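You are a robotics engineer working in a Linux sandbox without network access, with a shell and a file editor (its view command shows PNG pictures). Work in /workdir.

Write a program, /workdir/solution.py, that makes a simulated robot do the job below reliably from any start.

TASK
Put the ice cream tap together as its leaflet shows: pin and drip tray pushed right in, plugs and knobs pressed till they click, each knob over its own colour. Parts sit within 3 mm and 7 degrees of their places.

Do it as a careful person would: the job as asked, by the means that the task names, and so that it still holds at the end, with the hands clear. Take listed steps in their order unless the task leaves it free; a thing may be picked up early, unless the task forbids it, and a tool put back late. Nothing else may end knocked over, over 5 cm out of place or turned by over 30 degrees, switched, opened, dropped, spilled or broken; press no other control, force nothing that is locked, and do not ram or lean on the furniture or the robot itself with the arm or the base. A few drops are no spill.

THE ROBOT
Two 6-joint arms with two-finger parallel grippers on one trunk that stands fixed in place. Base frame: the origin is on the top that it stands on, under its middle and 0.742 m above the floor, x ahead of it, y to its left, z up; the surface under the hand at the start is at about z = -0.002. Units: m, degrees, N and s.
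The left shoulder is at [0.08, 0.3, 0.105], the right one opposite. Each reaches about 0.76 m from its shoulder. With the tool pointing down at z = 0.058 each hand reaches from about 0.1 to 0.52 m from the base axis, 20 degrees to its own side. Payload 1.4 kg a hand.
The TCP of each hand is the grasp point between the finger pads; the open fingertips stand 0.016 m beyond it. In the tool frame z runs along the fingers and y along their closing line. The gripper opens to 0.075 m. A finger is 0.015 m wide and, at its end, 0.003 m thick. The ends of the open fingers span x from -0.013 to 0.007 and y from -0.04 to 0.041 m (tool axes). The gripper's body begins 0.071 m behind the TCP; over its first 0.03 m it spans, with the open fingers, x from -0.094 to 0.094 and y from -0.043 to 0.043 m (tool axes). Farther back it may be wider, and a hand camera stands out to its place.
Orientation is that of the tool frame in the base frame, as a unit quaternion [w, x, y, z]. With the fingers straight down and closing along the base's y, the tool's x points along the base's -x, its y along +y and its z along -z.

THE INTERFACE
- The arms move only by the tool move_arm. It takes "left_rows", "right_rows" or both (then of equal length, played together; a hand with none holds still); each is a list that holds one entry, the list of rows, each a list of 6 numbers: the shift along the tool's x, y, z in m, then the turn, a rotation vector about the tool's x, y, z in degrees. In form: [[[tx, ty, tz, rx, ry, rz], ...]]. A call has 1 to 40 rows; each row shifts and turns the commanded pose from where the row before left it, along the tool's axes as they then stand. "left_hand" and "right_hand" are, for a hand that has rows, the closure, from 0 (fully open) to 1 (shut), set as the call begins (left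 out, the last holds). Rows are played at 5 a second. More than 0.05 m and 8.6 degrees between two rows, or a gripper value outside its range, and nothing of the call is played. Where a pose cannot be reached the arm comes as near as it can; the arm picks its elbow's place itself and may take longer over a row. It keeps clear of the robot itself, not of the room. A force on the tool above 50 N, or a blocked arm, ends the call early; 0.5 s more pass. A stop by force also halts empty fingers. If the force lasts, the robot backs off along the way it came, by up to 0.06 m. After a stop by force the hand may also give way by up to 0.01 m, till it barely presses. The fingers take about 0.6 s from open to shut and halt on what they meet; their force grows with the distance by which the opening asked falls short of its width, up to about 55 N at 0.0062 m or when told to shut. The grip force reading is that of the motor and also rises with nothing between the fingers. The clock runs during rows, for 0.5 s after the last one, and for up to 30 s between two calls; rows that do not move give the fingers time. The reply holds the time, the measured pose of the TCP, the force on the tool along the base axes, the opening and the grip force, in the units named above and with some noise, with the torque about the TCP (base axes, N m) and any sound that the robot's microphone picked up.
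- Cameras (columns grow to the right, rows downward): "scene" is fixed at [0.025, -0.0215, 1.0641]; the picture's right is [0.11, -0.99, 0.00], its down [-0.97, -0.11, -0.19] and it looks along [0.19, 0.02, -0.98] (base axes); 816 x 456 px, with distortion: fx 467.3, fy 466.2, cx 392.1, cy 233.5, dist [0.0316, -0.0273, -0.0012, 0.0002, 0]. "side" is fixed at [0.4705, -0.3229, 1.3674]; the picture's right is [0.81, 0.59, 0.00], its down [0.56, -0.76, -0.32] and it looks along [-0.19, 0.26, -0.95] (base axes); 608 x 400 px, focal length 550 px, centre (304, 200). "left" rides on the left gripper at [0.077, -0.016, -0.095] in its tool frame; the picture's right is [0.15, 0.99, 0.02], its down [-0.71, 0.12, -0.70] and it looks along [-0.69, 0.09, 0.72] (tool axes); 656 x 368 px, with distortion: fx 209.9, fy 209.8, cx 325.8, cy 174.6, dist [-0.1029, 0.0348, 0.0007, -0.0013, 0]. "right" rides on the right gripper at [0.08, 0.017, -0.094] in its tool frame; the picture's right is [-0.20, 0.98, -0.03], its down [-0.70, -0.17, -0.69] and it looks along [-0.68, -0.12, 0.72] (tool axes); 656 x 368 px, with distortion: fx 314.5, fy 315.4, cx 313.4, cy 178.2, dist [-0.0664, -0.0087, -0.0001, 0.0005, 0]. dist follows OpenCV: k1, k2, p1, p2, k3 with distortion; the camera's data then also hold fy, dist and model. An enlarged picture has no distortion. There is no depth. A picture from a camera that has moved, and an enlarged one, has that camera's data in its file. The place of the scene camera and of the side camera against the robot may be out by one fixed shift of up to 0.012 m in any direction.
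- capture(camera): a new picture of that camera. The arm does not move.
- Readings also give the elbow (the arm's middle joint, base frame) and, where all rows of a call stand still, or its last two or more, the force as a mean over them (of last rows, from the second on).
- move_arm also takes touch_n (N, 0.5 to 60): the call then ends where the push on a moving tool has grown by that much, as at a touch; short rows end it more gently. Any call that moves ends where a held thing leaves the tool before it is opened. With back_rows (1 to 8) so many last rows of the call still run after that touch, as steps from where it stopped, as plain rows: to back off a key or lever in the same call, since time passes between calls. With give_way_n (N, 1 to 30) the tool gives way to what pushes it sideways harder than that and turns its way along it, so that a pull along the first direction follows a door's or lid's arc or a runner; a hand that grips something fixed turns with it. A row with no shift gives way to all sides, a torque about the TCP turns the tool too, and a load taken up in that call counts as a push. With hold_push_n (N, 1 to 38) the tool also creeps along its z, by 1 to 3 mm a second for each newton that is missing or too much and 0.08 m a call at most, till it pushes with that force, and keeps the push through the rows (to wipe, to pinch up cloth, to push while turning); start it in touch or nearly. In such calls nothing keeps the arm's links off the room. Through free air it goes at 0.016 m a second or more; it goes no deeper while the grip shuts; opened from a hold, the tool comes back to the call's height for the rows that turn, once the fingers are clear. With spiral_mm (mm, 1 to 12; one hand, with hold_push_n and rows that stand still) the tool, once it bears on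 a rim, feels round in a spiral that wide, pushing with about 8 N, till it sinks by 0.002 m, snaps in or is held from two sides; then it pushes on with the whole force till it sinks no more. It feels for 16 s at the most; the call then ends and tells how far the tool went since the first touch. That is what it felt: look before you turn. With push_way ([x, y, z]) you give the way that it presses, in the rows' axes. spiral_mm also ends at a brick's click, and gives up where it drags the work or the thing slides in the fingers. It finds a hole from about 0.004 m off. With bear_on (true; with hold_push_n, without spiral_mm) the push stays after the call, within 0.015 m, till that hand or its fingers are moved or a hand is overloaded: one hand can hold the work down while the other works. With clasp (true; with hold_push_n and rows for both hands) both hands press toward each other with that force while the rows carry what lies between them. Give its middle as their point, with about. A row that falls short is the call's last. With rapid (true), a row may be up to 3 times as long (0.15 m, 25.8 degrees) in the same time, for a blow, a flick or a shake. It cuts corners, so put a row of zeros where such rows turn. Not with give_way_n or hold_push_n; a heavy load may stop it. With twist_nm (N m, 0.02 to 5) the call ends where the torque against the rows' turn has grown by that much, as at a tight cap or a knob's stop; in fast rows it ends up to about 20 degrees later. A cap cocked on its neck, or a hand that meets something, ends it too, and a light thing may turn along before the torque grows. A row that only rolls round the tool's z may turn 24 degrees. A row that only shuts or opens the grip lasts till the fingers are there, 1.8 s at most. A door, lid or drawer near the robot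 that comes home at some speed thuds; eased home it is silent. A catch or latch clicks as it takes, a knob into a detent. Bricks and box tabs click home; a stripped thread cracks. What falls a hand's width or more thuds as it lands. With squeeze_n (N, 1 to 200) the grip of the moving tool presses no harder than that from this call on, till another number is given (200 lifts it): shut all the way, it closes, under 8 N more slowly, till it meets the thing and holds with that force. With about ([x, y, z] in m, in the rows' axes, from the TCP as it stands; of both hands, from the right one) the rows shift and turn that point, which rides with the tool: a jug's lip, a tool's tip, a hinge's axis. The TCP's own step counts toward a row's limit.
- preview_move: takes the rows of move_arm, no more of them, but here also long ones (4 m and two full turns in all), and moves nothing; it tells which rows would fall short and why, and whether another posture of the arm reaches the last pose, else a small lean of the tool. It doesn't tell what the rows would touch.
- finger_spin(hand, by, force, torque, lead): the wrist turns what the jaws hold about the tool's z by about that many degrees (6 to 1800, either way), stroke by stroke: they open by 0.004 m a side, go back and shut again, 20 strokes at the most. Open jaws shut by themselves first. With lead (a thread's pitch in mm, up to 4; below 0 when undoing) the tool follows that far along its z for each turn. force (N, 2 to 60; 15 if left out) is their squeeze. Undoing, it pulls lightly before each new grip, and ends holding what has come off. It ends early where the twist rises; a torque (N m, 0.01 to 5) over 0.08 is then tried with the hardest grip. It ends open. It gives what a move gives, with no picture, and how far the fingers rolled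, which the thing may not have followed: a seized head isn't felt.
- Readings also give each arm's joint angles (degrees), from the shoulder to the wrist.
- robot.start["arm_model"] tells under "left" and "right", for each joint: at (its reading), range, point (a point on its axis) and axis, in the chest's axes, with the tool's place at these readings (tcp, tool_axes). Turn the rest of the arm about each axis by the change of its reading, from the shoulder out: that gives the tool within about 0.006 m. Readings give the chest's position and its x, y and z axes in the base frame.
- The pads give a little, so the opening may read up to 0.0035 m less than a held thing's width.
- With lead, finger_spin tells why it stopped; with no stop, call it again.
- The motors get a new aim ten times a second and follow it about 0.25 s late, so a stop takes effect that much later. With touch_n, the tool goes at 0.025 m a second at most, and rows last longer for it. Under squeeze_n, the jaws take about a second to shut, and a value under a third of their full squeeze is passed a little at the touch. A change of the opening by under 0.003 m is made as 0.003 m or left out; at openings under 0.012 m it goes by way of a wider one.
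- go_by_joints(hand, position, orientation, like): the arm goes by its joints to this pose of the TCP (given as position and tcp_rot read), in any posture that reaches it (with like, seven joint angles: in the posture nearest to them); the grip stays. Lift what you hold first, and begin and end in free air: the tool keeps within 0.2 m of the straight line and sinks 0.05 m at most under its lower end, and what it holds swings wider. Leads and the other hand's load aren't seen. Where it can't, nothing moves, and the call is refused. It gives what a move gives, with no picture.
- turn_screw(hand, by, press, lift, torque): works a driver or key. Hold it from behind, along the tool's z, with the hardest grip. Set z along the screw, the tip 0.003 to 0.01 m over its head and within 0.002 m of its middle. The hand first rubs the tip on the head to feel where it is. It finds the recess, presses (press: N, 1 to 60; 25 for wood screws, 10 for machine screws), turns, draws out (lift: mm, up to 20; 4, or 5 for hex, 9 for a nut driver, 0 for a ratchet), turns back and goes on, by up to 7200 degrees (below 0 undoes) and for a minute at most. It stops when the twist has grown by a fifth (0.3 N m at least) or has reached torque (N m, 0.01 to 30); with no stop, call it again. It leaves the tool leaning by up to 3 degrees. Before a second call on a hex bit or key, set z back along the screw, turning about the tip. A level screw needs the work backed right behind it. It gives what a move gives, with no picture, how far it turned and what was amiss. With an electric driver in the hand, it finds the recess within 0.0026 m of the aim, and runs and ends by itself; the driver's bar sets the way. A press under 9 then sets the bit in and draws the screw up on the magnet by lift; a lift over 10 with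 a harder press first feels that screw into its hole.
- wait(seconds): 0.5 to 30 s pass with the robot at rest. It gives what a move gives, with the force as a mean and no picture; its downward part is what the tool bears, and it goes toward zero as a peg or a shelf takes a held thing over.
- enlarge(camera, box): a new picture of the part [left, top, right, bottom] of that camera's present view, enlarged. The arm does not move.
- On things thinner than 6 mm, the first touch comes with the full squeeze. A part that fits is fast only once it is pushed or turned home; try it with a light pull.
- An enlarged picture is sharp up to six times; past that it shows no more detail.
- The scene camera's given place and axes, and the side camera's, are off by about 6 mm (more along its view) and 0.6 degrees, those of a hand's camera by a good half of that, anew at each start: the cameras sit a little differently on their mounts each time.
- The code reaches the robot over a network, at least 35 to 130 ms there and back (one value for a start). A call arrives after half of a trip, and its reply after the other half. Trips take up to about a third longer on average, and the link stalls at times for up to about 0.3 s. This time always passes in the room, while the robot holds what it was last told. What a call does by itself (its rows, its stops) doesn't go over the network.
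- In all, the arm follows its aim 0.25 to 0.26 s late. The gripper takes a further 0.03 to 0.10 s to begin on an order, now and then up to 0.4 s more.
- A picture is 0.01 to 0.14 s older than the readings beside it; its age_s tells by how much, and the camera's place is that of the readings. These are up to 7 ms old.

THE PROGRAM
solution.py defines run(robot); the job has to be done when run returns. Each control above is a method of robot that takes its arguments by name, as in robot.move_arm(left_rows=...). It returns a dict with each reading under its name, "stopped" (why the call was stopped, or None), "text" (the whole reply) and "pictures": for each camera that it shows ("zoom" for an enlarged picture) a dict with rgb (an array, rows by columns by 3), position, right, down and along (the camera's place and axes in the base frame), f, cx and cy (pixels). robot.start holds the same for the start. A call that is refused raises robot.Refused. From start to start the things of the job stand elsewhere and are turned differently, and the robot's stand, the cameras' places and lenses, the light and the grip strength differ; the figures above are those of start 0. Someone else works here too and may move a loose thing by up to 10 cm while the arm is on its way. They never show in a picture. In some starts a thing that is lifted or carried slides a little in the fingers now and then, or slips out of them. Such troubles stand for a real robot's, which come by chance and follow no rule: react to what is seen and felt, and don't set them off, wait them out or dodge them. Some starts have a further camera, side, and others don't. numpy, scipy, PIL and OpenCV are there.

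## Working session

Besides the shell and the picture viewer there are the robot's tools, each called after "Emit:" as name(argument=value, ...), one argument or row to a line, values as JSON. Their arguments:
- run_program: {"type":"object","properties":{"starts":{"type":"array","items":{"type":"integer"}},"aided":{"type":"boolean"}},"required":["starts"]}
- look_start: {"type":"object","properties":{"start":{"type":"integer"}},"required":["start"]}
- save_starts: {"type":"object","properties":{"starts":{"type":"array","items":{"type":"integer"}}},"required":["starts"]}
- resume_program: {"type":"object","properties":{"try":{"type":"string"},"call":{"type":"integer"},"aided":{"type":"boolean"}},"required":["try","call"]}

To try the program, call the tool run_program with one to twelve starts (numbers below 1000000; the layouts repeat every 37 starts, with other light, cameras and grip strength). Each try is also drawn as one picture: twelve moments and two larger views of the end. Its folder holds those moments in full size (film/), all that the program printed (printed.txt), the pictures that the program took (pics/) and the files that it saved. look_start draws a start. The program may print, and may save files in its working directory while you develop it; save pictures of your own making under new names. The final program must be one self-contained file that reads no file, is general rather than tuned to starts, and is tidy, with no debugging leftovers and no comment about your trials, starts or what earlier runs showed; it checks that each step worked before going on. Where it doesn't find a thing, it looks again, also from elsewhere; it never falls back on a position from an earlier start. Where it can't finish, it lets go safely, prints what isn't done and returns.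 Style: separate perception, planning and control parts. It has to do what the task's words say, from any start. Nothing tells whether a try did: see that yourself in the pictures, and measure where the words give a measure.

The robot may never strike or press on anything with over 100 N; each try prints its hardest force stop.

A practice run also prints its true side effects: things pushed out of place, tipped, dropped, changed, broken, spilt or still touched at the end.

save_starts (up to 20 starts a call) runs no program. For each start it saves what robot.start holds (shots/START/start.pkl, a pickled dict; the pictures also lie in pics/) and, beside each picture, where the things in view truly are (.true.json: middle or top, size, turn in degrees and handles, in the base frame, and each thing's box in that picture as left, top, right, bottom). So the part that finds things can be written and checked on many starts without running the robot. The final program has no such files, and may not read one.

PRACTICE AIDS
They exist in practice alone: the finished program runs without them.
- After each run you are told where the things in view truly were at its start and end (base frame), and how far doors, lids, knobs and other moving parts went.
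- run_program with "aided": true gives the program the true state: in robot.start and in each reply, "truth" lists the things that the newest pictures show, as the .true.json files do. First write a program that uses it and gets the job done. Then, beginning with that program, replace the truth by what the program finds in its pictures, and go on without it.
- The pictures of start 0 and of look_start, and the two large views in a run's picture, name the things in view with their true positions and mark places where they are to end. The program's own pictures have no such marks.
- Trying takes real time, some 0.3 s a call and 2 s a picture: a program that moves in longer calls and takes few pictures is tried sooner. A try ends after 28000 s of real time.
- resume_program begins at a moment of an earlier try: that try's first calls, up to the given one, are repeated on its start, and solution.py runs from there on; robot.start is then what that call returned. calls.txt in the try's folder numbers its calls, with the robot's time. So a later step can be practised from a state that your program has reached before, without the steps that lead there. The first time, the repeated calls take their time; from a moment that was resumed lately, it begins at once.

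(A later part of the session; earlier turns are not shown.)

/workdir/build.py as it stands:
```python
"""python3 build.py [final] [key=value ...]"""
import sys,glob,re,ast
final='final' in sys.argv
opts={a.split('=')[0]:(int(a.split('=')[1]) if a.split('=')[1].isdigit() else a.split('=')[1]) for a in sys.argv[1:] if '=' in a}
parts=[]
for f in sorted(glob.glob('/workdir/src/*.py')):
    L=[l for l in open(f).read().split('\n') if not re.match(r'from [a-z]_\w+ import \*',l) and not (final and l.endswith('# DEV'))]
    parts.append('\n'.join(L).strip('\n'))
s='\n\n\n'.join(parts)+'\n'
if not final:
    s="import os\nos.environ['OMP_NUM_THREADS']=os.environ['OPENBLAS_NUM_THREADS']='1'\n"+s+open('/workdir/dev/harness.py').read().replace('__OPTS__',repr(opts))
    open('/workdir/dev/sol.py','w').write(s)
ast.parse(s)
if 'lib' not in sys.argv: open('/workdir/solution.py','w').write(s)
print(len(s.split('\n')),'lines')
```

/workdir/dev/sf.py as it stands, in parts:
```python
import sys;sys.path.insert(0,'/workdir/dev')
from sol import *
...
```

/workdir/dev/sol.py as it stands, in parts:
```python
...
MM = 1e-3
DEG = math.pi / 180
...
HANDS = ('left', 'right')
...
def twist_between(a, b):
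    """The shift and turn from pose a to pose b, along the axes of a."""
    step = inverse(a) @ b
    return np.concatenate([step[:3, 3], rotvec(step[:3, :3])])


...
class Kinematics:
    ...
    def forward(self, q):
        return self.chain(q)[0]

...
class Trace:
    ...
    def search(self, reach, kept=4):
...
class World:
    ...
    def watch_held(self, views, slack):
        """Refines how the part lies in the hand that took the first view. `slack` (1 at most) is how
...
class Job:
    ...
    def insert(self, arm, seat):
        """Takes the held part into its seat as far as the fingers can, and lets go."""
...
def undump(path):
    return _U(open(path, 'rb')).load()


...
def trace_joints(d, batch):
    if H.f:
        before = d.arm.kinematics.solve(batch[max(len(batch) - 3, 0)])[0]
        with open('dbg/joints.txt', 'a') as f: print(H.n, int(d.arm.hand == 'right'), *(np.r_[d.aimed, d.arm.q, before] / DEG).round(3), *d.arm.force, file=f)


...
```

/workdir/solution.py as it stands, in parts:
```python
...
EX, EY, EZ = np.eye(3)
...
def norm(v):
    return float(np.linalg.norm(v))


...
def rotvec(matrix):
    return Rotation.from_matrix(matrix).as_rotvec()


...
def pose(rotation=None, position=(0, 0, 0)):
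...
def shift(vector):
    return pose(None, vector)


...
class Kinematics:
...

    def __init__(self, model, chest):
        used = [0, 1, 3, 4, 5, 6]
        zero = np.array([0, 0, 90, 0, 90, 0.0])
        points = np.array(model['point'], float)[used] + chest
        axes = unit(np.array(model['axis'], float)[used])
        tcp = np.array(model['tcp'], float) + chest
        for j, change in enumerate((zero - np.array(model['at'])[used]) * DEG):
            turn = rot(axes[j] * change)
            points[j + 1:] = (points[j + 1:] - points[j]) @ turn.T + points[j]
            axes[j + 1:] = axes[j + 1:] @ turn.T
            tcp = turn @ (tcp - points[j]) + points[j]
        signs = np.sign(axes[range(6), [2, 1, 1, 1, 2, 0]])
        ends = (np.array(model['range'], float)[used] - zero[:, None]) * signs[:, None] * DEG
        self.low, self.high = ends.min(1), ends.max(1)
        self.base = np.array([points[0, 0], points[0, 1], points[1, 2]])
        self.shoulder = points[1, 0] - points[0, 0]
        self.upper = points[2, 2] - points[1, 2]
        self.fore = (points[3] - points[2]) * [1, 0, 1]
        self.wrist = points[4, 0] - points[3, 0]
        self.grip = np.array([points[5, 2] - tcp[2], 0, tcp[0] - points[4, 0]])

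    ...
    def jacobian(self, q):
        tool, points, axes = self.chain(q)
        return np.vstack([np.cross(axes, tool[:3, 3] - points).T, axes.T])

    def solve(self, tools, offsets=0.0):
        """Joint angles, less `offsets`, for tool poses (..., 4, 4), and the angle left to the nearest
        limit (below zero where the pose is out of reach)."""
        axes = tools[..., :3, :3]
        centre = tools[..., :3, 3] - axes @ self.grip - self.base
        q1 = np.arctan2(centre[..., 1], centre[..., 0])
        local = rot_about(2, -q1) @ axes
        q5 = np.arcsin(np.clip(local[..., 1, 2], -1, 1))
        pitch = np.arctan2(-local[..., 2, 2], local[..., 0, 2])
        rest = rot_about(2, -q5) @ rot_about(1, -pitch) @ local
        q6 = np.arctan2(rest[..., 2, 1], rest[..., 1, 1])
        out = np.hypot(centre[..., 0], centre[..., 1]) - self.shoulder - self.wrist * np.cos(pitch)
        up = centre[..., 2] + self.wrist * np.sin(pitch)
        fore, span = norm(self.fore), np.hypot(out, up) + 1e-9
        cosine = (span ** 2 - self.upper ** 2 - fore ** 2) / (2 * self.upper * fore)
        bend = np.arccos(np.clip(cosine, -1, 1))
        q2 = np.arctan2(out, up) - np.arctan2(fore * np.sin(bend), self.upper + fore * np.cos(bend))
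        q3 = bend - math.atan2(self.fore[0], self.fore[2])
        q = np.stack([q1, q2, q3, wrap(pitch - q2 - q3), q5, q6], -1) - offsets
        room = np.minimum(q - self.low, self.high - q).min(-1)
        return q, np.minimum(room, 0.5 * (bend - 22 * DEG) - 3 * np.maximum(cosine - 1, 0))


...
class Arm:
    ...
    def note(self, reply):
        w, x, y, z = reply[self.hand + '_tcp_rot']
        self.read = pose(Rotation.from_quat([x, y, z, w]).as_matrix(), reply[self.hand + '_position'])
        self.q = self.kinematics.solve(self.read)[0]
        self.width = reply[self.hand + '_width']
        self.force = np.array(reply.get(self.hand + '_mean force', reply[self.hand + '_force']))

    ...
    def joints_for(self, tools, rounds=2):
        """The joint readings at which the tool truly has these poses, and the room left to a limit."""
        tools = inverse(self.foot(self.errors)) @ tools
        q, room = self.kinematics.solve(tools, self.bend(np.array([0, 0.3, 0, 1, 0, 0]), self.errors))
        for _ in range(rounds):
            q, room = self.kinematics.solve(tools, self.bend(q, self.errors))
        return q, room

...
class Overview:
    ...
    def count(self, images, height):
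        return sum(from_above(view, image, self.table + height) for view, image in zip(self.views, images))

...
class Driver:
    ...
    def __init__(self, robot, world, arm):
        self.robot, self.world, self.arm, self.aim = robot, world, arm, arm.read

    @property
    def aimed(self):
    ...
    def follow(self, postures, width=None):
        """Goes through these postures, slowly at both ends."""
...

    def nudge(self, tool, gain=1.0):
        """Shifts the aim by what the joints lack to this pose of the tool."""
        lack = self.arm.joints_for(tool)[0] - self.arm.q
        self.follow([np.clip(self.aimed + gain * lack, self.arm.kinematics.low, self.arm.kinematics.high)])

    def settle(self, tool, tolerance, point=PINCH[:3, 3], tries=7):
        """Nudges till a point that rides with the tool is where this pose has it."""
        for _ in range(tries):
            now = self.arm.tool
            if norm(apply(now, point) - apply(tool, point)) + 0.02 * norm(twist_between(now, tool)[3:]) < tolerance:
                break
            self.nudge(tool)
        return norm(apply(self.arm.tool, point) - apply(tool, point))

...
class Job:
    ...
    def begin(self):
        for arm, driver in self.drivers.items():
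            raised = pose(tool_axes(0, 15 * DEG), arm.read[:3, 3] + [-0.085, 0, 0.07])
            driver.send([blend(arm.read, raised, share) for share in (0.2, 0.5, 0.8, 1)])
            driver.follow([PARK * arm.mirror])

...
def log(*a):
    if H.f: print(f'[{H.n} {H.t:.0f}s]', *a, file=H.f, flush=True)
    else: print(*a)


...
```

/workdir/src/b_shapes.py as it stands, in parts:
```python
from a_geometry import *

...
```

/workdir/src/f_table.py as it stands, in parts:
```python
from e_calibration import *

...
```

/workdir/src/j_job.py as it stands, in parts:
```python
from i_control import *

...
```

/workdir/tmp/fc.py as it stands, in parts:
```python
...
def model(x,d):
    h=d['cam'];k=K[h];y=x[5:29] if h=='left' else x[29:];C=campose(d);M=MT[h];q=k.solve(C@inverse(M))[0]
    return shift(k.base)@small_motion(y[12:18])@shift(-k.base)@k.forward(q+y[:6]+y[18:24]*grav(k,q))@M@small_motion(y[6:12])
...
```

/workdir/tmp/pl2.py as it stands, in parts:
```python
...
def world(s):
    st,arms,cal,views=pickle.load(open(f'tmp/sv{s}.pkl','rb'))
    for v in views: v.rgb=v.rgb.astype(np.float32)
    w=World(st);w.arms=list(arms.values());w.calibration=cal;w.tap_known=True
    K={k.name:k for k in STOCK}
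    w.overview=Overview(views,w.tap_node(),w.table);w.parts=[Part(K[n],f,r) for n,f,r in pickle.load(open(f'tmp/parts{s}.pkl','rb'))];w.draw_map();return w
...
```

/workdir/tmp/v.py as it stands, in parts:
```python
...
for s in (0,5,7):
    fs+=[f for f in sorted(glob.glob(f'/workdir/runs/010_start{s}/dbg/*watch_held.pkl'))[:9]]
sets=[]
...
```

```bash
cd /workdir && sed -n '77,104p' runs/011_start0/dbg/calls.txt | sed 's/.*right_position/pos/; s/right_width.*right_joint angles/J/; s/| right_elbow.*//; s/right_//g'; sed -n '77,79p' runs/011_start0/calls.txt | cut -c1-400
```

```text
pos: [0.2651, 0.0667, 0.3083] | tcp_rot: [0.141, -0.179, 0.91, 0.347] | force: [0.5, -1.5, -0.2] | torque: [0.01, -0.01, 0.01] | J: [49.8, 15.0, 0.0, 54.7, 70.2, 70.2, 34.9] 
pos: [0.2638, 0.0659, 0.3108] | tcp_rot: [0.144, -0.178, 0.909, 0.349] | force: [1.9, 0.7, 1.1] | torque: [-0.02, -0.01, 0.0] | J: [49.8, 14.4, 0.0, 55.1, 70.0, 70.2, 35.0] 
pos: [0.2624, 0.0644, 0.3146] | tcp_rot: [0.145, -0.18, 0.907, 0.353] | force: [2.5, 2.7, 3.4] | torque: [-0.04, 0.02, -0.03] | J: [49.8, 13.9, 0.0, 55.1, 70.0, 70.1, 35.0] 
pos: [0.2604, 0.062, 0.3196] | tcp_rot: [0.15, -0.18, 0.905, 0.356] | force: [1.7, 0.9, 2.0] | torque: [0.0, 0.02, -0.01] | J: [49.8, 13.1, 0.0, 55.1, 70.1, 70.1, 35.0] 
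pos: [0.2592, 0.0603, 0.3238] | tcp_rot: [0.154, -0.18, 0.903, 0.359] | force: [2.0, 0.8, 3.1] | torque: [-0.03, 0.01, -0.02] | J: [49.8, 12.6, 0.0, 54.9, 70.1, 70.0, 35.0] 
pos: [0.2575, 0.0585, 0.3265] | tcp_rot: [0.155, -0.181, 0.902, 0.36] | force: [1.8, 1.1, 2.5] | torque: [-0.05, 0.0, 0.0] | J: [49.8, 12.2, 0.0, 54.8, 70.4, 70.0, 35.0] 
pos: [0.2566, 0.057, 0.3292] | tcp_rot: [0.158, -0.18, 0.901, 0.362] | force: [0.6, 1.2, 0.5] | torque: [0.03, 0.02, -0.01] | J: [49.8, 11.8, 0.0, 54.8, 70.4, 70.0, 35.0] 
pos: [0.2568, 0.0573, 0.3294] | tcp_rot: [0.159, -0.181, 0.9, 0.363] | force: [2.0, 1.5, 3.3] | torque: [-0.07, 0.01, -0.04] | J: [49.8, 11.7, 0.0, 54.9, 70.2, 70.0, 35.0] 
pos: [0.2569, 0.0575, 0.3292] | tcp_rot: [0.159, -0.181, 0.9, 0.363] | force: [0.0, 0.2, 0.2] | torque: [-0.03, 0.05, -0.02] | J: [49.8, 11.7, 0.0, 54.9, 70.2, 70.0, 35.0] 
pos: [0.2582, 0.0583, 0.3267] | tcp_rot: [0.157, -0.181, 0.901, 0.361] | force: [-1.1, -1.4, -1.3] | torque: [0.0, 0.02, -0.02] | J: [49.7, 12.2, 0.0, 54.9, 70.2, 70.1, 34.9] 
pos: [0.2602, 0.0612, 0.3202] | tcp_rot: [0.151, -0.18, 0.904, 0.356] | force: [-1.9, -1.4, -2.6] | torque: [0.03, -0.03, -0.04] | J: [49.8, 13.1, 0.0, 54.9, 70.2, 70.1, 34.9] 
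pos: [0.2613, 0.063, 0.3173] | tcp_rot: [0.148, -0.18, 0.906, 0.354] | force: [-0.6, -1.4, -0.8] | torque: [-0.02, 0.0, 0.04] | J: [49.8, 13.5, 0.0, 55.0, 70.1, 70.1, 35.0] 
pos: [0.2621, 0.0638, 0.3157] | tcp_rot: [0.148, -0.179, 0.906, 0.353] | force: [0.6, 0.1, 2.3] | torque: [-0.03, 0.01, 0.04] | J: [49.8, 13.7, 0.0, 55.1, 70.0, 70.1, 35.0] 
pos: [0.2627, 0.0662, 0.3102] | tcp_rot: [0.142, -0.179, 0.909, 0.35] | force: [0.5, 0.5, 1.3] | torque: [-0.04, 0.04, 0.03] | J: [49.9, 14.4, 0.0, 55.3, 69.9, 70.0, 35.0] 
pos: [0.2638, 0.0667, 0.3094] | tcp_rot: [0.141, -0.179, 0.909, 0.349] | force: [-2.0, -2.6, -3.4] | torque: [0.01, 0.0, -0.01] | J: [49.9, 14.6, 0.0, 55.0, 70.0, 70.0, 35.0] 
pos: [0.2639, 0.0669, 0.3117] | tcp_rot: [0.143, -0.179, 0.908, 0.351] | force: [-1.5, -1.6, -2.8] | torque: [0.02, 0.02, 0.01] | J: [49.9, 14.7, 0.0, 54.6, 70.0, 70.0, 35.0] 
pos: [0.2647, 0.0678, 0.3164] | tcp_rot: [0.149, -0.18, 0.905, 0.356] | force: [-1.3, -1.9, -3.1] | torque: [0.05, -0.01, 0.01] | J: [49.8, 14.8, 0.0, 53.7, 70.0, 70.0, 35.0] 
pos: [0.265, 0.0681, 0.3176] | tcp_rot: [0.15, -0.18, 0.904, 0.357] | force: [-0.5, -2.5, -3.2] | torque: [0.0, -0.03, 0.02] | J: [49.9, 14.7, 0.0, 53.6, 69.8, 70.0, 35.0] 
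pos: [0.2656, 0.0685, 0.3241] | tcp_rot: [0.156, -0.181, 0.901, 0.362] | force: [0.9, -0.1, 0.5] | torque: [-0.03, 0.03, 0.02] | J: [49.8, 14.8, 0.0, 52.2, 70.1, 69.9, 35.0] 
pos: [0.2658, 0.0691, 0.3252] | tcp_rot: [0.158, -0.182, 0.9, 0.363] | force: [-0.5, 0.1, -0.2] | torque: [-0.05, -0.01, 0.0] | J: [49.8, 14.9, 0.0, 52.0, 70.0, 70.0, 35.0] 
pos: [0.266, 0.0692, 0.3291] | tcp_rot: [0.163, -0.182, 0.898, 0.366] | force: [-0.4, -1.8, -1.7] | torque: [0.05, 0.05, 0.0] | J: [49.9, 14.9, 0.0, 51.2, 70.1, 70.1, 35.0] 
pos: [0.2664, 0.0695, 0.3265] | tcp_rot: [0.16, -0.182, 0.899, 0.365] | force: [-1.5, -1.6, -2.6] | torque: [0.02, -0.03, 0.01] | J: [49.9, 14.9, 0.0, 51.8, 69.9, 70.1, 35.0] 
pos: [0.266, 0.069, 0.3257] | tcp_rot: [0.159, -0.181, 0.9, 0.363] | force: [-0.4, -0.9, 0.1] | torque: [0.01, 0.02, 0.01] | J: [49.9, 14.9, 0.0, 51.8, 70.1, 70.1, 35.0] 
pos: [0.2659, 0.0687, 0.32] | tcp_rot: [0.154, -0.181, 0.903, 0.358] | force: [2.2, 2.3, 2.9] | torque: [-0.01, -0.01, 0.01] | J: [49.9, 14.9, 0.0, 52.9, 69.9, 70.1, 35.0] 
pos: [0.2657, 0.0689, 0.3184] | tcp_rot: [0.152, -0.181, 0.904, 0.357] | force: [0.0, -0.1, 0.3] | torque: [0.02, -0.02, -0.01] | J: [49.9, 14.9, 0.0, 53.2, 69.9, 70.1, 35.0] 
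pos: [0.2649, 0.0684, 0.3136] | tcp_rot: [0.146, -0.18, 0.906, 0.353] | force: [3.4, 2.4, 3.1] | torque: [-0.02, 0.02, 0.04] | J: [49.9, 14.9, 0.0, 54.1, 69.8, 70.1, 35.0] 
pos: [0.2649, 0.0682, 0.3132] | tcp_rot: [0.146, -0.18, 0.907, 0.352] | force: [0.2, -0.8, -0.5] | torque: [0.07, -0.04, 0.0] | J: [49.9, 14.9, 0.0, 54.0, 69.9, 70.1, 35.0] 
pos: [0.2653, 0.0677, 0.3093] | tcp_rot: [0.143, -0.179, 0.909, 0.349] | force: [0.5, 1.0, 0.7] | torque: [0.0, 0.03, -0.03] | J: [49.8, 14.9, 0.0, 54.7, 69.9, 70.1, 34.9] 
77 91.4 s move_arm
78 92.5 s move_arm
79 93.6 s move_arm
```

```bash
cd /workdir && cat > tmp/j.py <<'EOF'
import sys,re,json,glob;sys.path.insert(0,'/workdir/dev')
from sol import *
for s in (0,5,7):
    d=f'/workdir/runs/010_start{s}/dbg/'
    job=undump(sorted(glob.glob(d+'*_ck.pkl'))[0])
    C={}
    for l in open(d+'calls.txt'):
        n=int(l.split()[0])
        g=lambda k:np.array(json.loads(re.search(k+r': (\[[^\]]*\])',l).group(1)))
        try: C[n]=[(g(h+'_joint angles')[[0,1,3,4,5,6]]-[0,0,90,0,90,0])*[1,1,1,1,-1,1] for h in HANDS]
        except: C[n]=C[n-1]
    R=np.loadtxt(d+'joints.txt');E=[];T=[]
    for r in R:
        h=int(r[1]);K=job.world.arms[h].kinematics;j=C[int(r[0])][h]
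        E.append(r[8:14]-j);T.append(twist_between(K.forward(j*DEG),K.forward(r[8:14]*DEG))/[MM,MM,MM,DEG,DEG,DEG])
    print(s,'tcp-joint',np.mean(E,0),np.std(E,0),'twist',np.mean(T,0),np.std(T,0))
    A=[];B=[]
    for f in sorted(glob.glob(d+'*watch_held.pkl'))[:25]:
        w,a,k=undump(f);n=int(os.path.basename(f)[:4]);v=a[0][0];h=HANDS.index(v.arm.hand)
        A.append(v.q/DEG-C[n][h]);B.append((v.q-v.arm.q)/DEG)
    print('  cam-joint',np.mean(A,0),np.std(A,0),'cam-tcp',np.mean(B,0),np.std(B,0))
EOF
python3 tmp/j.py
```

```text
0 tcp-joint [-1.689 -0.004  0.015 -0.021 -0.478  1.651] [19.526  0.06   0.093  0.086 11.856 45.374] twist [ 1.731  1.187 -5.044 -1.164 -0.005 -3.531] [68.861 62.329 30.185 13.491  0.06  28.119]
  cam-joint [ 0.01  -0.139  0.223 -0.182 -0.     0.017] [0.051 0.037 0.07  0.066 0.049 0.038] cam-tcp [ 0.026 -0.151  0.227 -0.181 -0.019  0.044] [0.04  0.053 0.117 0.118 0.075 0.068]
5 tcp-joint [-33.448   0.002  -0.034   0.037  14.973 -23.237] [46.552  0.069  0.112  0.098 35.945 68.59 ] twist [  16.446 -161.968   -2.983    0.717    0.003    2.262] [138.289 246.907  95.871  27.508   0.064  43.389]
  cam-joint [-29.997  -0.085   0.127  -0.114  16.405 -26.276] [43.454  0.069  0.093  0.093 36.408 57.63 ] cam-tcp [ 0.048 -0.097  0.189 -0.179 -0.129 -0.008] [0.036 0.113 0.175 0.133 0.069 0.075]
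7 tcp-joint [-8.091  0.01  -0.001 -0.006 -0.531  1.469] [36.172  0.063  0.079  0.068 21.422 80.23 ] twist [  2.127 -11.324 -21.06   -2.298   0.008 -10.986] [137.109 138.411  72.097  25.214   0.065  51.607]
  cam-joint [-0.032  0.093 -0.033 -0.007  0.093 -0.045] [0.05  0.023 0.062 0.024 0.055 0.017] cam-tcp [-0.032  0.064 -0.048  0.027  0.096 -0.02 ] [0.047 0.047 0.079 0.065 0.11  0.081]
```

```bash
cd /workdir && cat > dev/ed.py <<'EOF'
def sub(f,a,b,n=1):
    f='/workdir/src/'+f+'.py' if '/' not in f else f;s=open(f).read()
    assert s.count(a)>=1,(f,'missing',a[:70]);assert n==0 or s.count(a)==n,(f,s.count(a),a[:70])
    open(f,'w').write(s.replace(a,b))
def between(f,a,b,new):
    f='/workdir/src/'+f+'.py' if '/' not in f else f;s=open(f).read()
    assert s.count(a)==1,(f,s.count(a),a);i=s.index(a);j=len(s) if b is None else s.index(b,i+1)
    open(f,'w').write(s[:i]+new+s[j:])
EOF
cat > tmp/e.py <<'EOF'
import sys;sys.path.insert(0,'/workdir/dev')
from ed import *
sub('a_geometry','''    def __init__(self, model, chest):
        used = [0, 1, 3, 4, 5, 6]
        zero = np.array([0, 0, 90, 0, 90, 0.0])
''','''    USED, ZERO = [0, 1, 3, 4, 5, 6], np.array([0, 0, 90, 0, 90, 0.0])

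    def __init__(self, model, chest):
        used, zero = self.USED, self.ZERO
''')
sub('a_geometry','''        signs = np.sign(axes[range(6), [2, 1, 1, 1, 2, 0]])
        ends = (np.array(model['range'], float)[used] - zero[:, None]) * signs[:, None] * DEG
''','''        self.signs = np.sign(axes[range(6), [2, 1, 1, 1, 2, 0]])
        ends = (np.array(model['range'], float)[used] - zero[:, None]) * self.signs[:, None] * DEG
''')
sub('a_geometry','''    def solve(self, tools, offsets=0.0):''','''    def posture(self, readings, tool):
        """The joint angles that agree best with the joints' rounded readings and the tool's noisy one."""
        q = (np.array(readings)[self.USED] - self.ZERO) * self.signs * DEG
        slopes, noise = self.jacobian(q), np.diag([0.15 * MM] * 3 + [0.07 * DEG] * 3) / (0.03 * DEG)
        expected = self.forward(q)
        miss = np.append((tool - expected)[:3, 3], rotvec(tool[:3, :3] @ expected[:3, :3].T))
        return q + slopes.T @ np.linalg.solve(slopes @ slopes.T + noise ** 2, miss)

    def solve(self, tools, offsets=0.0):''')
sub('e_calibration','''        self.read = pose(Rotation.from_quat([x, y, z, w]).as_matrix(), reply[self.hand + '_position'])
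        self.q = self.kinematics.solve(self.read)[0]
''','''        tool = pose(Rotation.from_quat([x, y, z, w]).as_matrix(), reply[self.hand + '_position'])
        self.q = self.kinematics.posture(reply[self.hand + '_joint angles'], tool)
        self.read = self.kinematics.forward(self.q)
        assert norm((tool - self.read)[:3, 3]) < 0.002, (tool, self.read)  # DEV
''')
sub('i_control','''        self.robot, self.world, self.arm, self.aim = robot, world, arm, arm.read
''','''        self.robot, self.world, self.arm, self.aim = robot, world, arm, arm.read
        self.band = np.array([[-0.3, -0.7, -0.4, -0.6, -0.4, -0.4], [0.3, 0.3, 0.4, 0.2, 0.4, 0.4]]) * DEG
''')
between('i_control','    def nudge(','    def settle(','''    def nudge(self, tool, free=True):
        """Shifts the aim by what the joints lack to this pose of the tool. A joint stays put within a band
        of lags, so the lag skips most of that band where the joint is to turn back. Moves in `free` air
        tell where the band's edges lie."""
        arm, start = self.arm, self.arm.q
        lack, lag = arm.joints_for(tool)[0] - start, self.aimed - start
        low, high = self.band.mean(0) + np.outer([-1, 1], np.maximum(np.ptp(self.band, axis=0) / 2 - self.MARGIN, 0))
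        if self.FF: lag = np.select([lack > self.DEAD, lack < -self.DEAD], [np.maximum(lag, high), np.minimum(lag, low)], lag)
        reply = self.follow([np.clip(start + lack + lag, arm.kinematics.low, arm.kinematics.high)])
        for side, moved in enumerate((arm.q < start - 0.25 * DEG, arm.q > start + 0.25 * DEG)):
            change = 0.3 * (self.aimed - arm.q - self.band[side]) * (moved & free)
            self.band[side] += change
            self.band[1 - side] += 0.3 * change
        return reply

''')
EOF
python3 tmp/e.py && python3 build.py && cat >> solution.py <<'EOF'

def _run(robot):
    job = Job(robot); w = job.world; arm = w.arms[1]; d = job.drivers[arm]
    job.begin()
    for q0 in ([40, 15, -20, 55, 20, 35], [20, -10, 10, 60, -30, 0]):
      d.follow([np.array(q0) * DEG]); T = arm.tool
      for FF, M, D in ((0, 0, 0), (1, .3, .08), (1, .15, .05)):
        d.FF, d.MARGIN, d.DEAD = FF, M * DEG, D * DEG
        rng = np.random.default_rng(1); E = []
        for k in range(10):
            tool = shift(rng.normal(0, 2.5, 3) * MM) @ T; e = []
            for j in range(4):
                d.nudge(tool); e.append(norm((arm.tool - tool)[:3, 3]) / MM)
            E.append(e)
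        F = []
        for way in (-EZ, EZ, EX, -EX):
            S = arm.tool
            for k in range(1, 8):
                tool = shift(way * k * 3 * MM) @ S; d.nudge(tool); e = (arm.tool - tool)[:3, 3] / MM
                F.append([e @ way, norm(np.cross(e, way))])
        log(FF, M, np.sqrt(np.mean(np.square(E), 0)), 'feed', np.sqrt(np.mean(np.square(F), 0)), np.abs(F).max(0), (d.band / DEG).round(2).ravel())
EOF
```

```text
2456 lines
```

Emit:
run_program(
  starts=[0,5,7],
)

```text
start 0: the program ran to its end; ended at 458 s after 414 calls; force stops 0; side effects: none; picture: runs/012_start0/film.png
truly, at the start (base frame, m): draw valve middle [0.157, 0.192, 0.041], turned -23.0 degrees; draw lever middle [0.191, 0.241, 0.03], turned 77.0 degrees; draw valve middle [0.434, 0.16, 0.041], turned 148.0 degrees; draw lever middle [0.126, -0.024, 0.03], turned -4.0 degrees; draw valve middle [0.331, -0.132, 0.041], turned 38.0 degrees; draw lever middle [0.505, -0.099, 0.03], turned -20.0 degrees; pivot pin middle [0.385, -0.19, 0.005], turned -172.0 degrees; drip tray middle [0.228, 0.001, 0.008], turned -73.0 degrees; lever knob middle [0.44, 0.299, 0.015], turned 136.0 degrees; lever knob middle [0.286, 0.232, 0.011], turned 29.0 degrees; lever knob middle [0.248, 0.164, 0.011], turned 163.0 degrees; bleed plug middle [0.197, -0.158, 0.017], turned 73.0 degrees; bleed plug middle [0.37, 0.171, 0.008], turned -67.0 degrees; spindle nut middle [0.287, 0.335, 0.009], turned 130.0 degrees; sump filter middle [0.356, 0.428, 0.026], turned 149.0 degrees; pump roller middle [0.301, -0.432, 0.055], turned 138.0 degrees
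truly, at the end (base frame, m): draw valve middle [0.157, 0.192, 0.041], turned -23.0 degrees; draw lever middle [0.191, 0.241, 0.03], turned 77.0 degrees; draw valve middle [0.434, 0.16, 0.041], turned 148.0 degrees; draw lever middle [0.126, -0.024, 0.03], turned -4.0 degrees; draw valve middle [0.331, -0.132, 0.041], turned 38.0 degrees; draw lever middle [0.505, -0.099, 0.03], turned -20.0 degrees; pivot pin middle [0.385, -0.19, 0.005], turned -172.0 degrees; drip tray middle [0.228, 0.001, 0.008], turned -73.0 degrees; lever knob middle [0.44, 0.299, 0.015], turned 136.0 degrees; lever knob middle [0.286, 0.232, 0.011], turned 29.0 degrees; lever knob middle [0.248, 0.164, 0.011], turned 163.0 degrees; bleed plug middle [0.197, -0.158, 0.017], turned 73.0 degrees; bleed plug middle [0.37, 0.171, 0.008], turned -67.0 degrees; thumb nut middle [0.242, -0.41, 0.1], turned -42.0 degrees; pump roller middle [0.301, -0.432, 0.055], turned 138.0 degrees; pump cover middle [0.286, -0.449, 0.074], turned -42.0 degrees

start 5: the program ran to its end; ended at 407 s after 414 calls; force stops 0; side effects: none; picture: runs/012_start5/film.png
truly, at the start (base frame, m): draw valve middle [0.268, 0.063, 0.039], turned -87.0 degrees; draw lever middle [0.177, 0.086, 0.029], turned -148.0 degrees; draw valve middle [0.418, -0.158, 0.039], turned -15.0 degrees; draw lever middle [0.46, 0.198, 0.029], turned -114.0 degrees; draw valve middle [0.511, 0.0, 0.039], turned -75.0 degrees; draw lever middle [0.367, 0.129, 0.029], turned -28.0 degrees; pivot pin middle [0.419, -0.242, 0.004], turned -162.0 degrees; drip tray middle [0.271, -0.089, 0.008], turned -78.0 degrees; lever knob middle [0.28, 0.118, 0.01], turned -168.0 degrees; lever knob middle [0.31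, 0.156, 0.01], turned -49.0 degrees; lever knob middle [0.454, 0.14, 0.01], turned -131.0 degrees; bleed plug middle [0.243, 0.157, 0.008], turned -11.0 degrees; bleed plug middle [0.389, 0.248, 0.008], turned -32.0 degrees; sump filter middle [0.365, 0.316, 0.024], turned 131.0 degrees; thumb nut middle [0.391, -0.424, 0.101], turned -74.0 degrees; pump roller middle [0.339, -0.316, 0.01], turned 97.0 degrees
truly, at the end (base frame, m): draw valve middle [0.268, 0.063, 0.039], turned -87.0 degrees; draw lever middle [0.177, 0.086, 0.029], turned -148.0 degrees; draw valve middle [0.418, -0.158, 0.039], turned -15.0 degrees; draw lever middle [0.46, 0.198, 0.029], turned -114.0 degrees; draw valve middle [0.511, 0.0, 0.039], turned -75.0 degrees; draw lever middle [0.367, 0.129, 0.029], turned -28.0 degrees; pivot pin middle [0.419, -0.242, 0.004], turned -162.0 degrees; drip tray middle [0.271, -0.089, 0.008], turned -78.0 degrees; lever knob middle [0.28, 0.118, 0.01], turned -168.0 degrees; lever knob middle [0.31, 0.156, 0.01], turned -49.0 degrees; lever knob middle [0.454, 0.14, 0.01], turned -131.0 degrees; bleed plug middle [0.243, 0.157, 0.008], turned -11.0 degrees; bleed plug middle [0.389, 0.248, 0.008], turned -32.0 degrees; thumb nut middle [0.391, -0.424, 0.101], turned -74.0 degrees; pump roller middle [0.339, -0.316, 0.01], turned 97.0 degrees; worn roller middle [0.391, -0.466, 0.056], turned 106.0 degrees

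start 7: the program ran to its end; ended at 416 s after 414 calls; force stops 0; side effects: none; picture: runs/012_start7/film.png
truly, at the start (base frame, m): draw valve middle [0.129, -0.004, 0.043], turned -144.0 degrees; draw lever middle [0.2, 0.015, 0.031], turned 111.0 degrees; draw valve middle [0.15, -0.068, 0.043], turned -97.0 degrees; draw lever middle [0.381, -0.384, 0.031], turned -70.0 degrees; draw valve middle [0.131, -0.148, 0.043], turned -176.0 degrees; draw lever middle [0.324, 0.089, 0.031], turned -40.0 degrees; pivot pin middle [0.439, -0.314, 0.004], turned -174.0 degrees; drip tray middle [0.253, -0.128, 0.008], turned -80.0 degrees; lever knob middle [0.453, 0.119, 0.01], turned -30.0 degrees; lever knob middle [0.431, 0.072, 0.01], turned -103.0 degrees; lever knob middle [0.355, 0.026, 0.01], turned -89.0 degrees; bleed plug middle [0.27, 0.103, 0.008], turned 82.0 degrees; bleed plug middle [0.403, 0.197, 0.008], turned -25.0 degrees; sump filter middle [0.438, 0.25, 0.025], turned 61.0 degrees; rinse jet middle [0.359, 0.333, 0.006], turned 102.0 degrees; rinse jet middle [0.316, 0.293, 0.006], turned 62.0 degrees
truly, at the end (base frame, m): draw valve middle [0.129, -0.004, 0.043], turned -144.0 degrees; draw lever middle [0.2, 0.015, 0.031], turned 111.0 degrees; draw valve middle [0.15, -0.068, 0.043], turned -97.0 degrees; draw lever middle [0.381, -0.384, 0.031], turned -70.0 degrees; draw valve middle [0.131, -0.148, 0.043], turned -176.0 degrees; draw lever middle [0.324, 0.089, 0.031], turned -40.0 degrees; pivot pin middle [0.439, -0.314, 0.004], turned -174.0 degrees; drip tray middle [0.253, -0.128, 0.008], turned -80.0 degrees; lever knob middle [0.453, 0.119, 0.01], turned -30.0 degrees; lever knob middle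 [0.431, 0.072, 0.01], turned -103.0 degrees; lever knob middle [0.355, 0.026, 0.01], turned -89.0 degrees; bleed plug middle [0.27, 0.103, 0.008], turned 82.0 degrees; bleed plug middle [0.403, 0.197, 0.008], turned -25.0 degrees; ice cream tap middle [0.406, -0.117, 0.07], turned -79.0 degrees; pump roller middle [0.307, -0.407, 0.008], turned 141.0 degrees; thumb nut middle [0.332, -0.498, 0.098], turned -46.0 degrees
```

```bash
cd /workdir && cat runs/012_start*/dbg/log.txt | cut -c1-200
```

```text
[73 87s] 0 0 [3.793 3.088 2.215 1.148] feed [1.604 1.537] [4.629 6.42 ] [-0.22 -0.78 -0.47 -0.64 -0.39 -0.34  0.3   0.45  0.48  0.15  0.37  0.22]
[141 160s] 1 0.3 [2.439 1.537 1.238 1.413] feed [1.668 1.155] [5.747 3.105] [-0.15 -1.07  0.06 -0.54 -0.39 -0.17  0.37  0.27  0.93 -0.05  0.26  0.34]
[209 234s] 1 0.15 [1.43  1.278 1.288 1.255] feed [0.76  0.952] [1.807 2.276] [-0.08 -1.22  0.42 -0.87 -0.26 -0.11  0.4  -0.18  1.2  -0.35  0.29  0.38]
[278 311s] 0 0 [3.577 1.988 1.936 1.473] feed [1.523 0.757] [3.816 2.138] [-0.2  -0.88  0.   -0.49 -0.26 -0.16  0.18 -0.08  0.89  0.22  0.31  0.39]
[346 385s] 1 0.3 [1.751 0.944 1.273 1.03 ] feed [1.01  0.785] [2.339 1.365] [-0.12 -0.96 -0.07 -0.4  -0.33 -0.09  0.35 -0.03  1.04  0.31  0.29  0.43]
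[414 458s] 1 0.15 [1.69  0.954 0.997 1.022] feed [0.78  0.844] [2.025 1.85 ] [-0.13 -0.93 -0.36 -0.55 -0.29 -0.12  0.25  0.13  1.02  0.23  0.4   0.22]
[414 458s] END real 281 cpu 2 pics 0
[73 78s] 0 0 [3.955 2.838 2.075 1.424] feed [1.848 1.064] [4.802 4.482] [-0.18 -0.68 -1.04 -0.58 -0.28 -0.27  0.25  0.79  0.41  0.62  0.34  0.5 ]
[141 142s] 1 0.3 [1.724 1.453 1.378 1.156] feed [1.479 0.865] [3.33  1.836] [-0.2  -0.84 -0.51 -0.62 -0.3  -0.34  0.26  0.49  0.72  0.46  0.31  0.38]
[209 208s] 1 0.15 [2.045 1.516 1.675 1.258] feed [1.229 0.883] [3.144 1.957] [-0.23 -0.79 -0.62 -0.55 -0.14 -0.36  0.22  0.53  0.61  0.34  0.33  0.26]
[278 276s] 0 0 [3.421 2.23  1.24  0.9  ] feed [1.551 1.067] [4.01  2.386] [-0.43 -0.55 -0.63 -0.63 -0.19 -0.43  0.05  0.43  0.68  0.15  0.43  0.21]
[346 341s] 1 0.3 [1.812 1.124 1.236 0.811] feed [1.071 0.957] [2.681 2.498] [-0.23 -0.61 -0.76 -0.63 -0.28 -0.41  0.16  0.43  0.72  0.39  0.32  0.19]
[414 406s] 1 0.15 [1.251 1.151 0.841 1.042] feed [0.87  0.795] [1.991 1.598] [-0.24 -0.31 -0.81 -0.49 -0.27 -0.4   0.25  0.46  0.37  0.5   0.31  0.28]
[414 406s] END real 243 cpu 2 pics 0
[73 79s] 0 0 [4.309 2.02  1.606 1.286] feed [1.94  1.309] [5.661 5.744] [-0.25 -0.62 -0.79 -0.36 -0.29 -0.38  0.23  0.72  0.23  0.51  0.46  0.24]
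[141 147s] 1 0.3 [1.964 1.693 1.484 1.469] feed [1.545 0.951] [5.584 2.475] [-0.16 -0.68 -0.52 -0.4  -0.32 -0.36  0.26  0.62  0.41  0.2   0.39  0.12]
[209 213s] 1 0.15 [1.58  1.771 1.916 1.576] feed [1.087 1.014] [2.786 2.419] [-0.11 -0.5  -0.88 -0.41 -0.42 -0.28  0.4   0.76  0.09  0.29  0.28  0.3 ]
[278 283s] 0 0 [2.914 1.946 1.463 1.42 ] feed [1.488 1.099] [3.335 3.18 ] [-0.01 -0.42 -0.27 -0.6  -0.36 -0.09  0.26  0.49  0.56  0.05  0.29  0.41]
[346 350s] 1 0.3 [1.725 1.003 1.028 0.964] feed [1.253 0.911] [3.612 1.739] [-0.   -0.5  -0.04 -0.67 -0.36 -0.14  0.38  0.29  0.68  0.18  0.28  0.39]
[414 416s] 1 0.15 [1.689 1.675 1.63  1.353] feed [0.944 0.88 ] [2.639 1.507] [ 0.08 -0.54 -0.33 -0.52 -0.43 -0.14  0.43  0.36  0.73  0.2   0.28  0.56]
[414 416s] END real 254 cpu 2 pics 0
```

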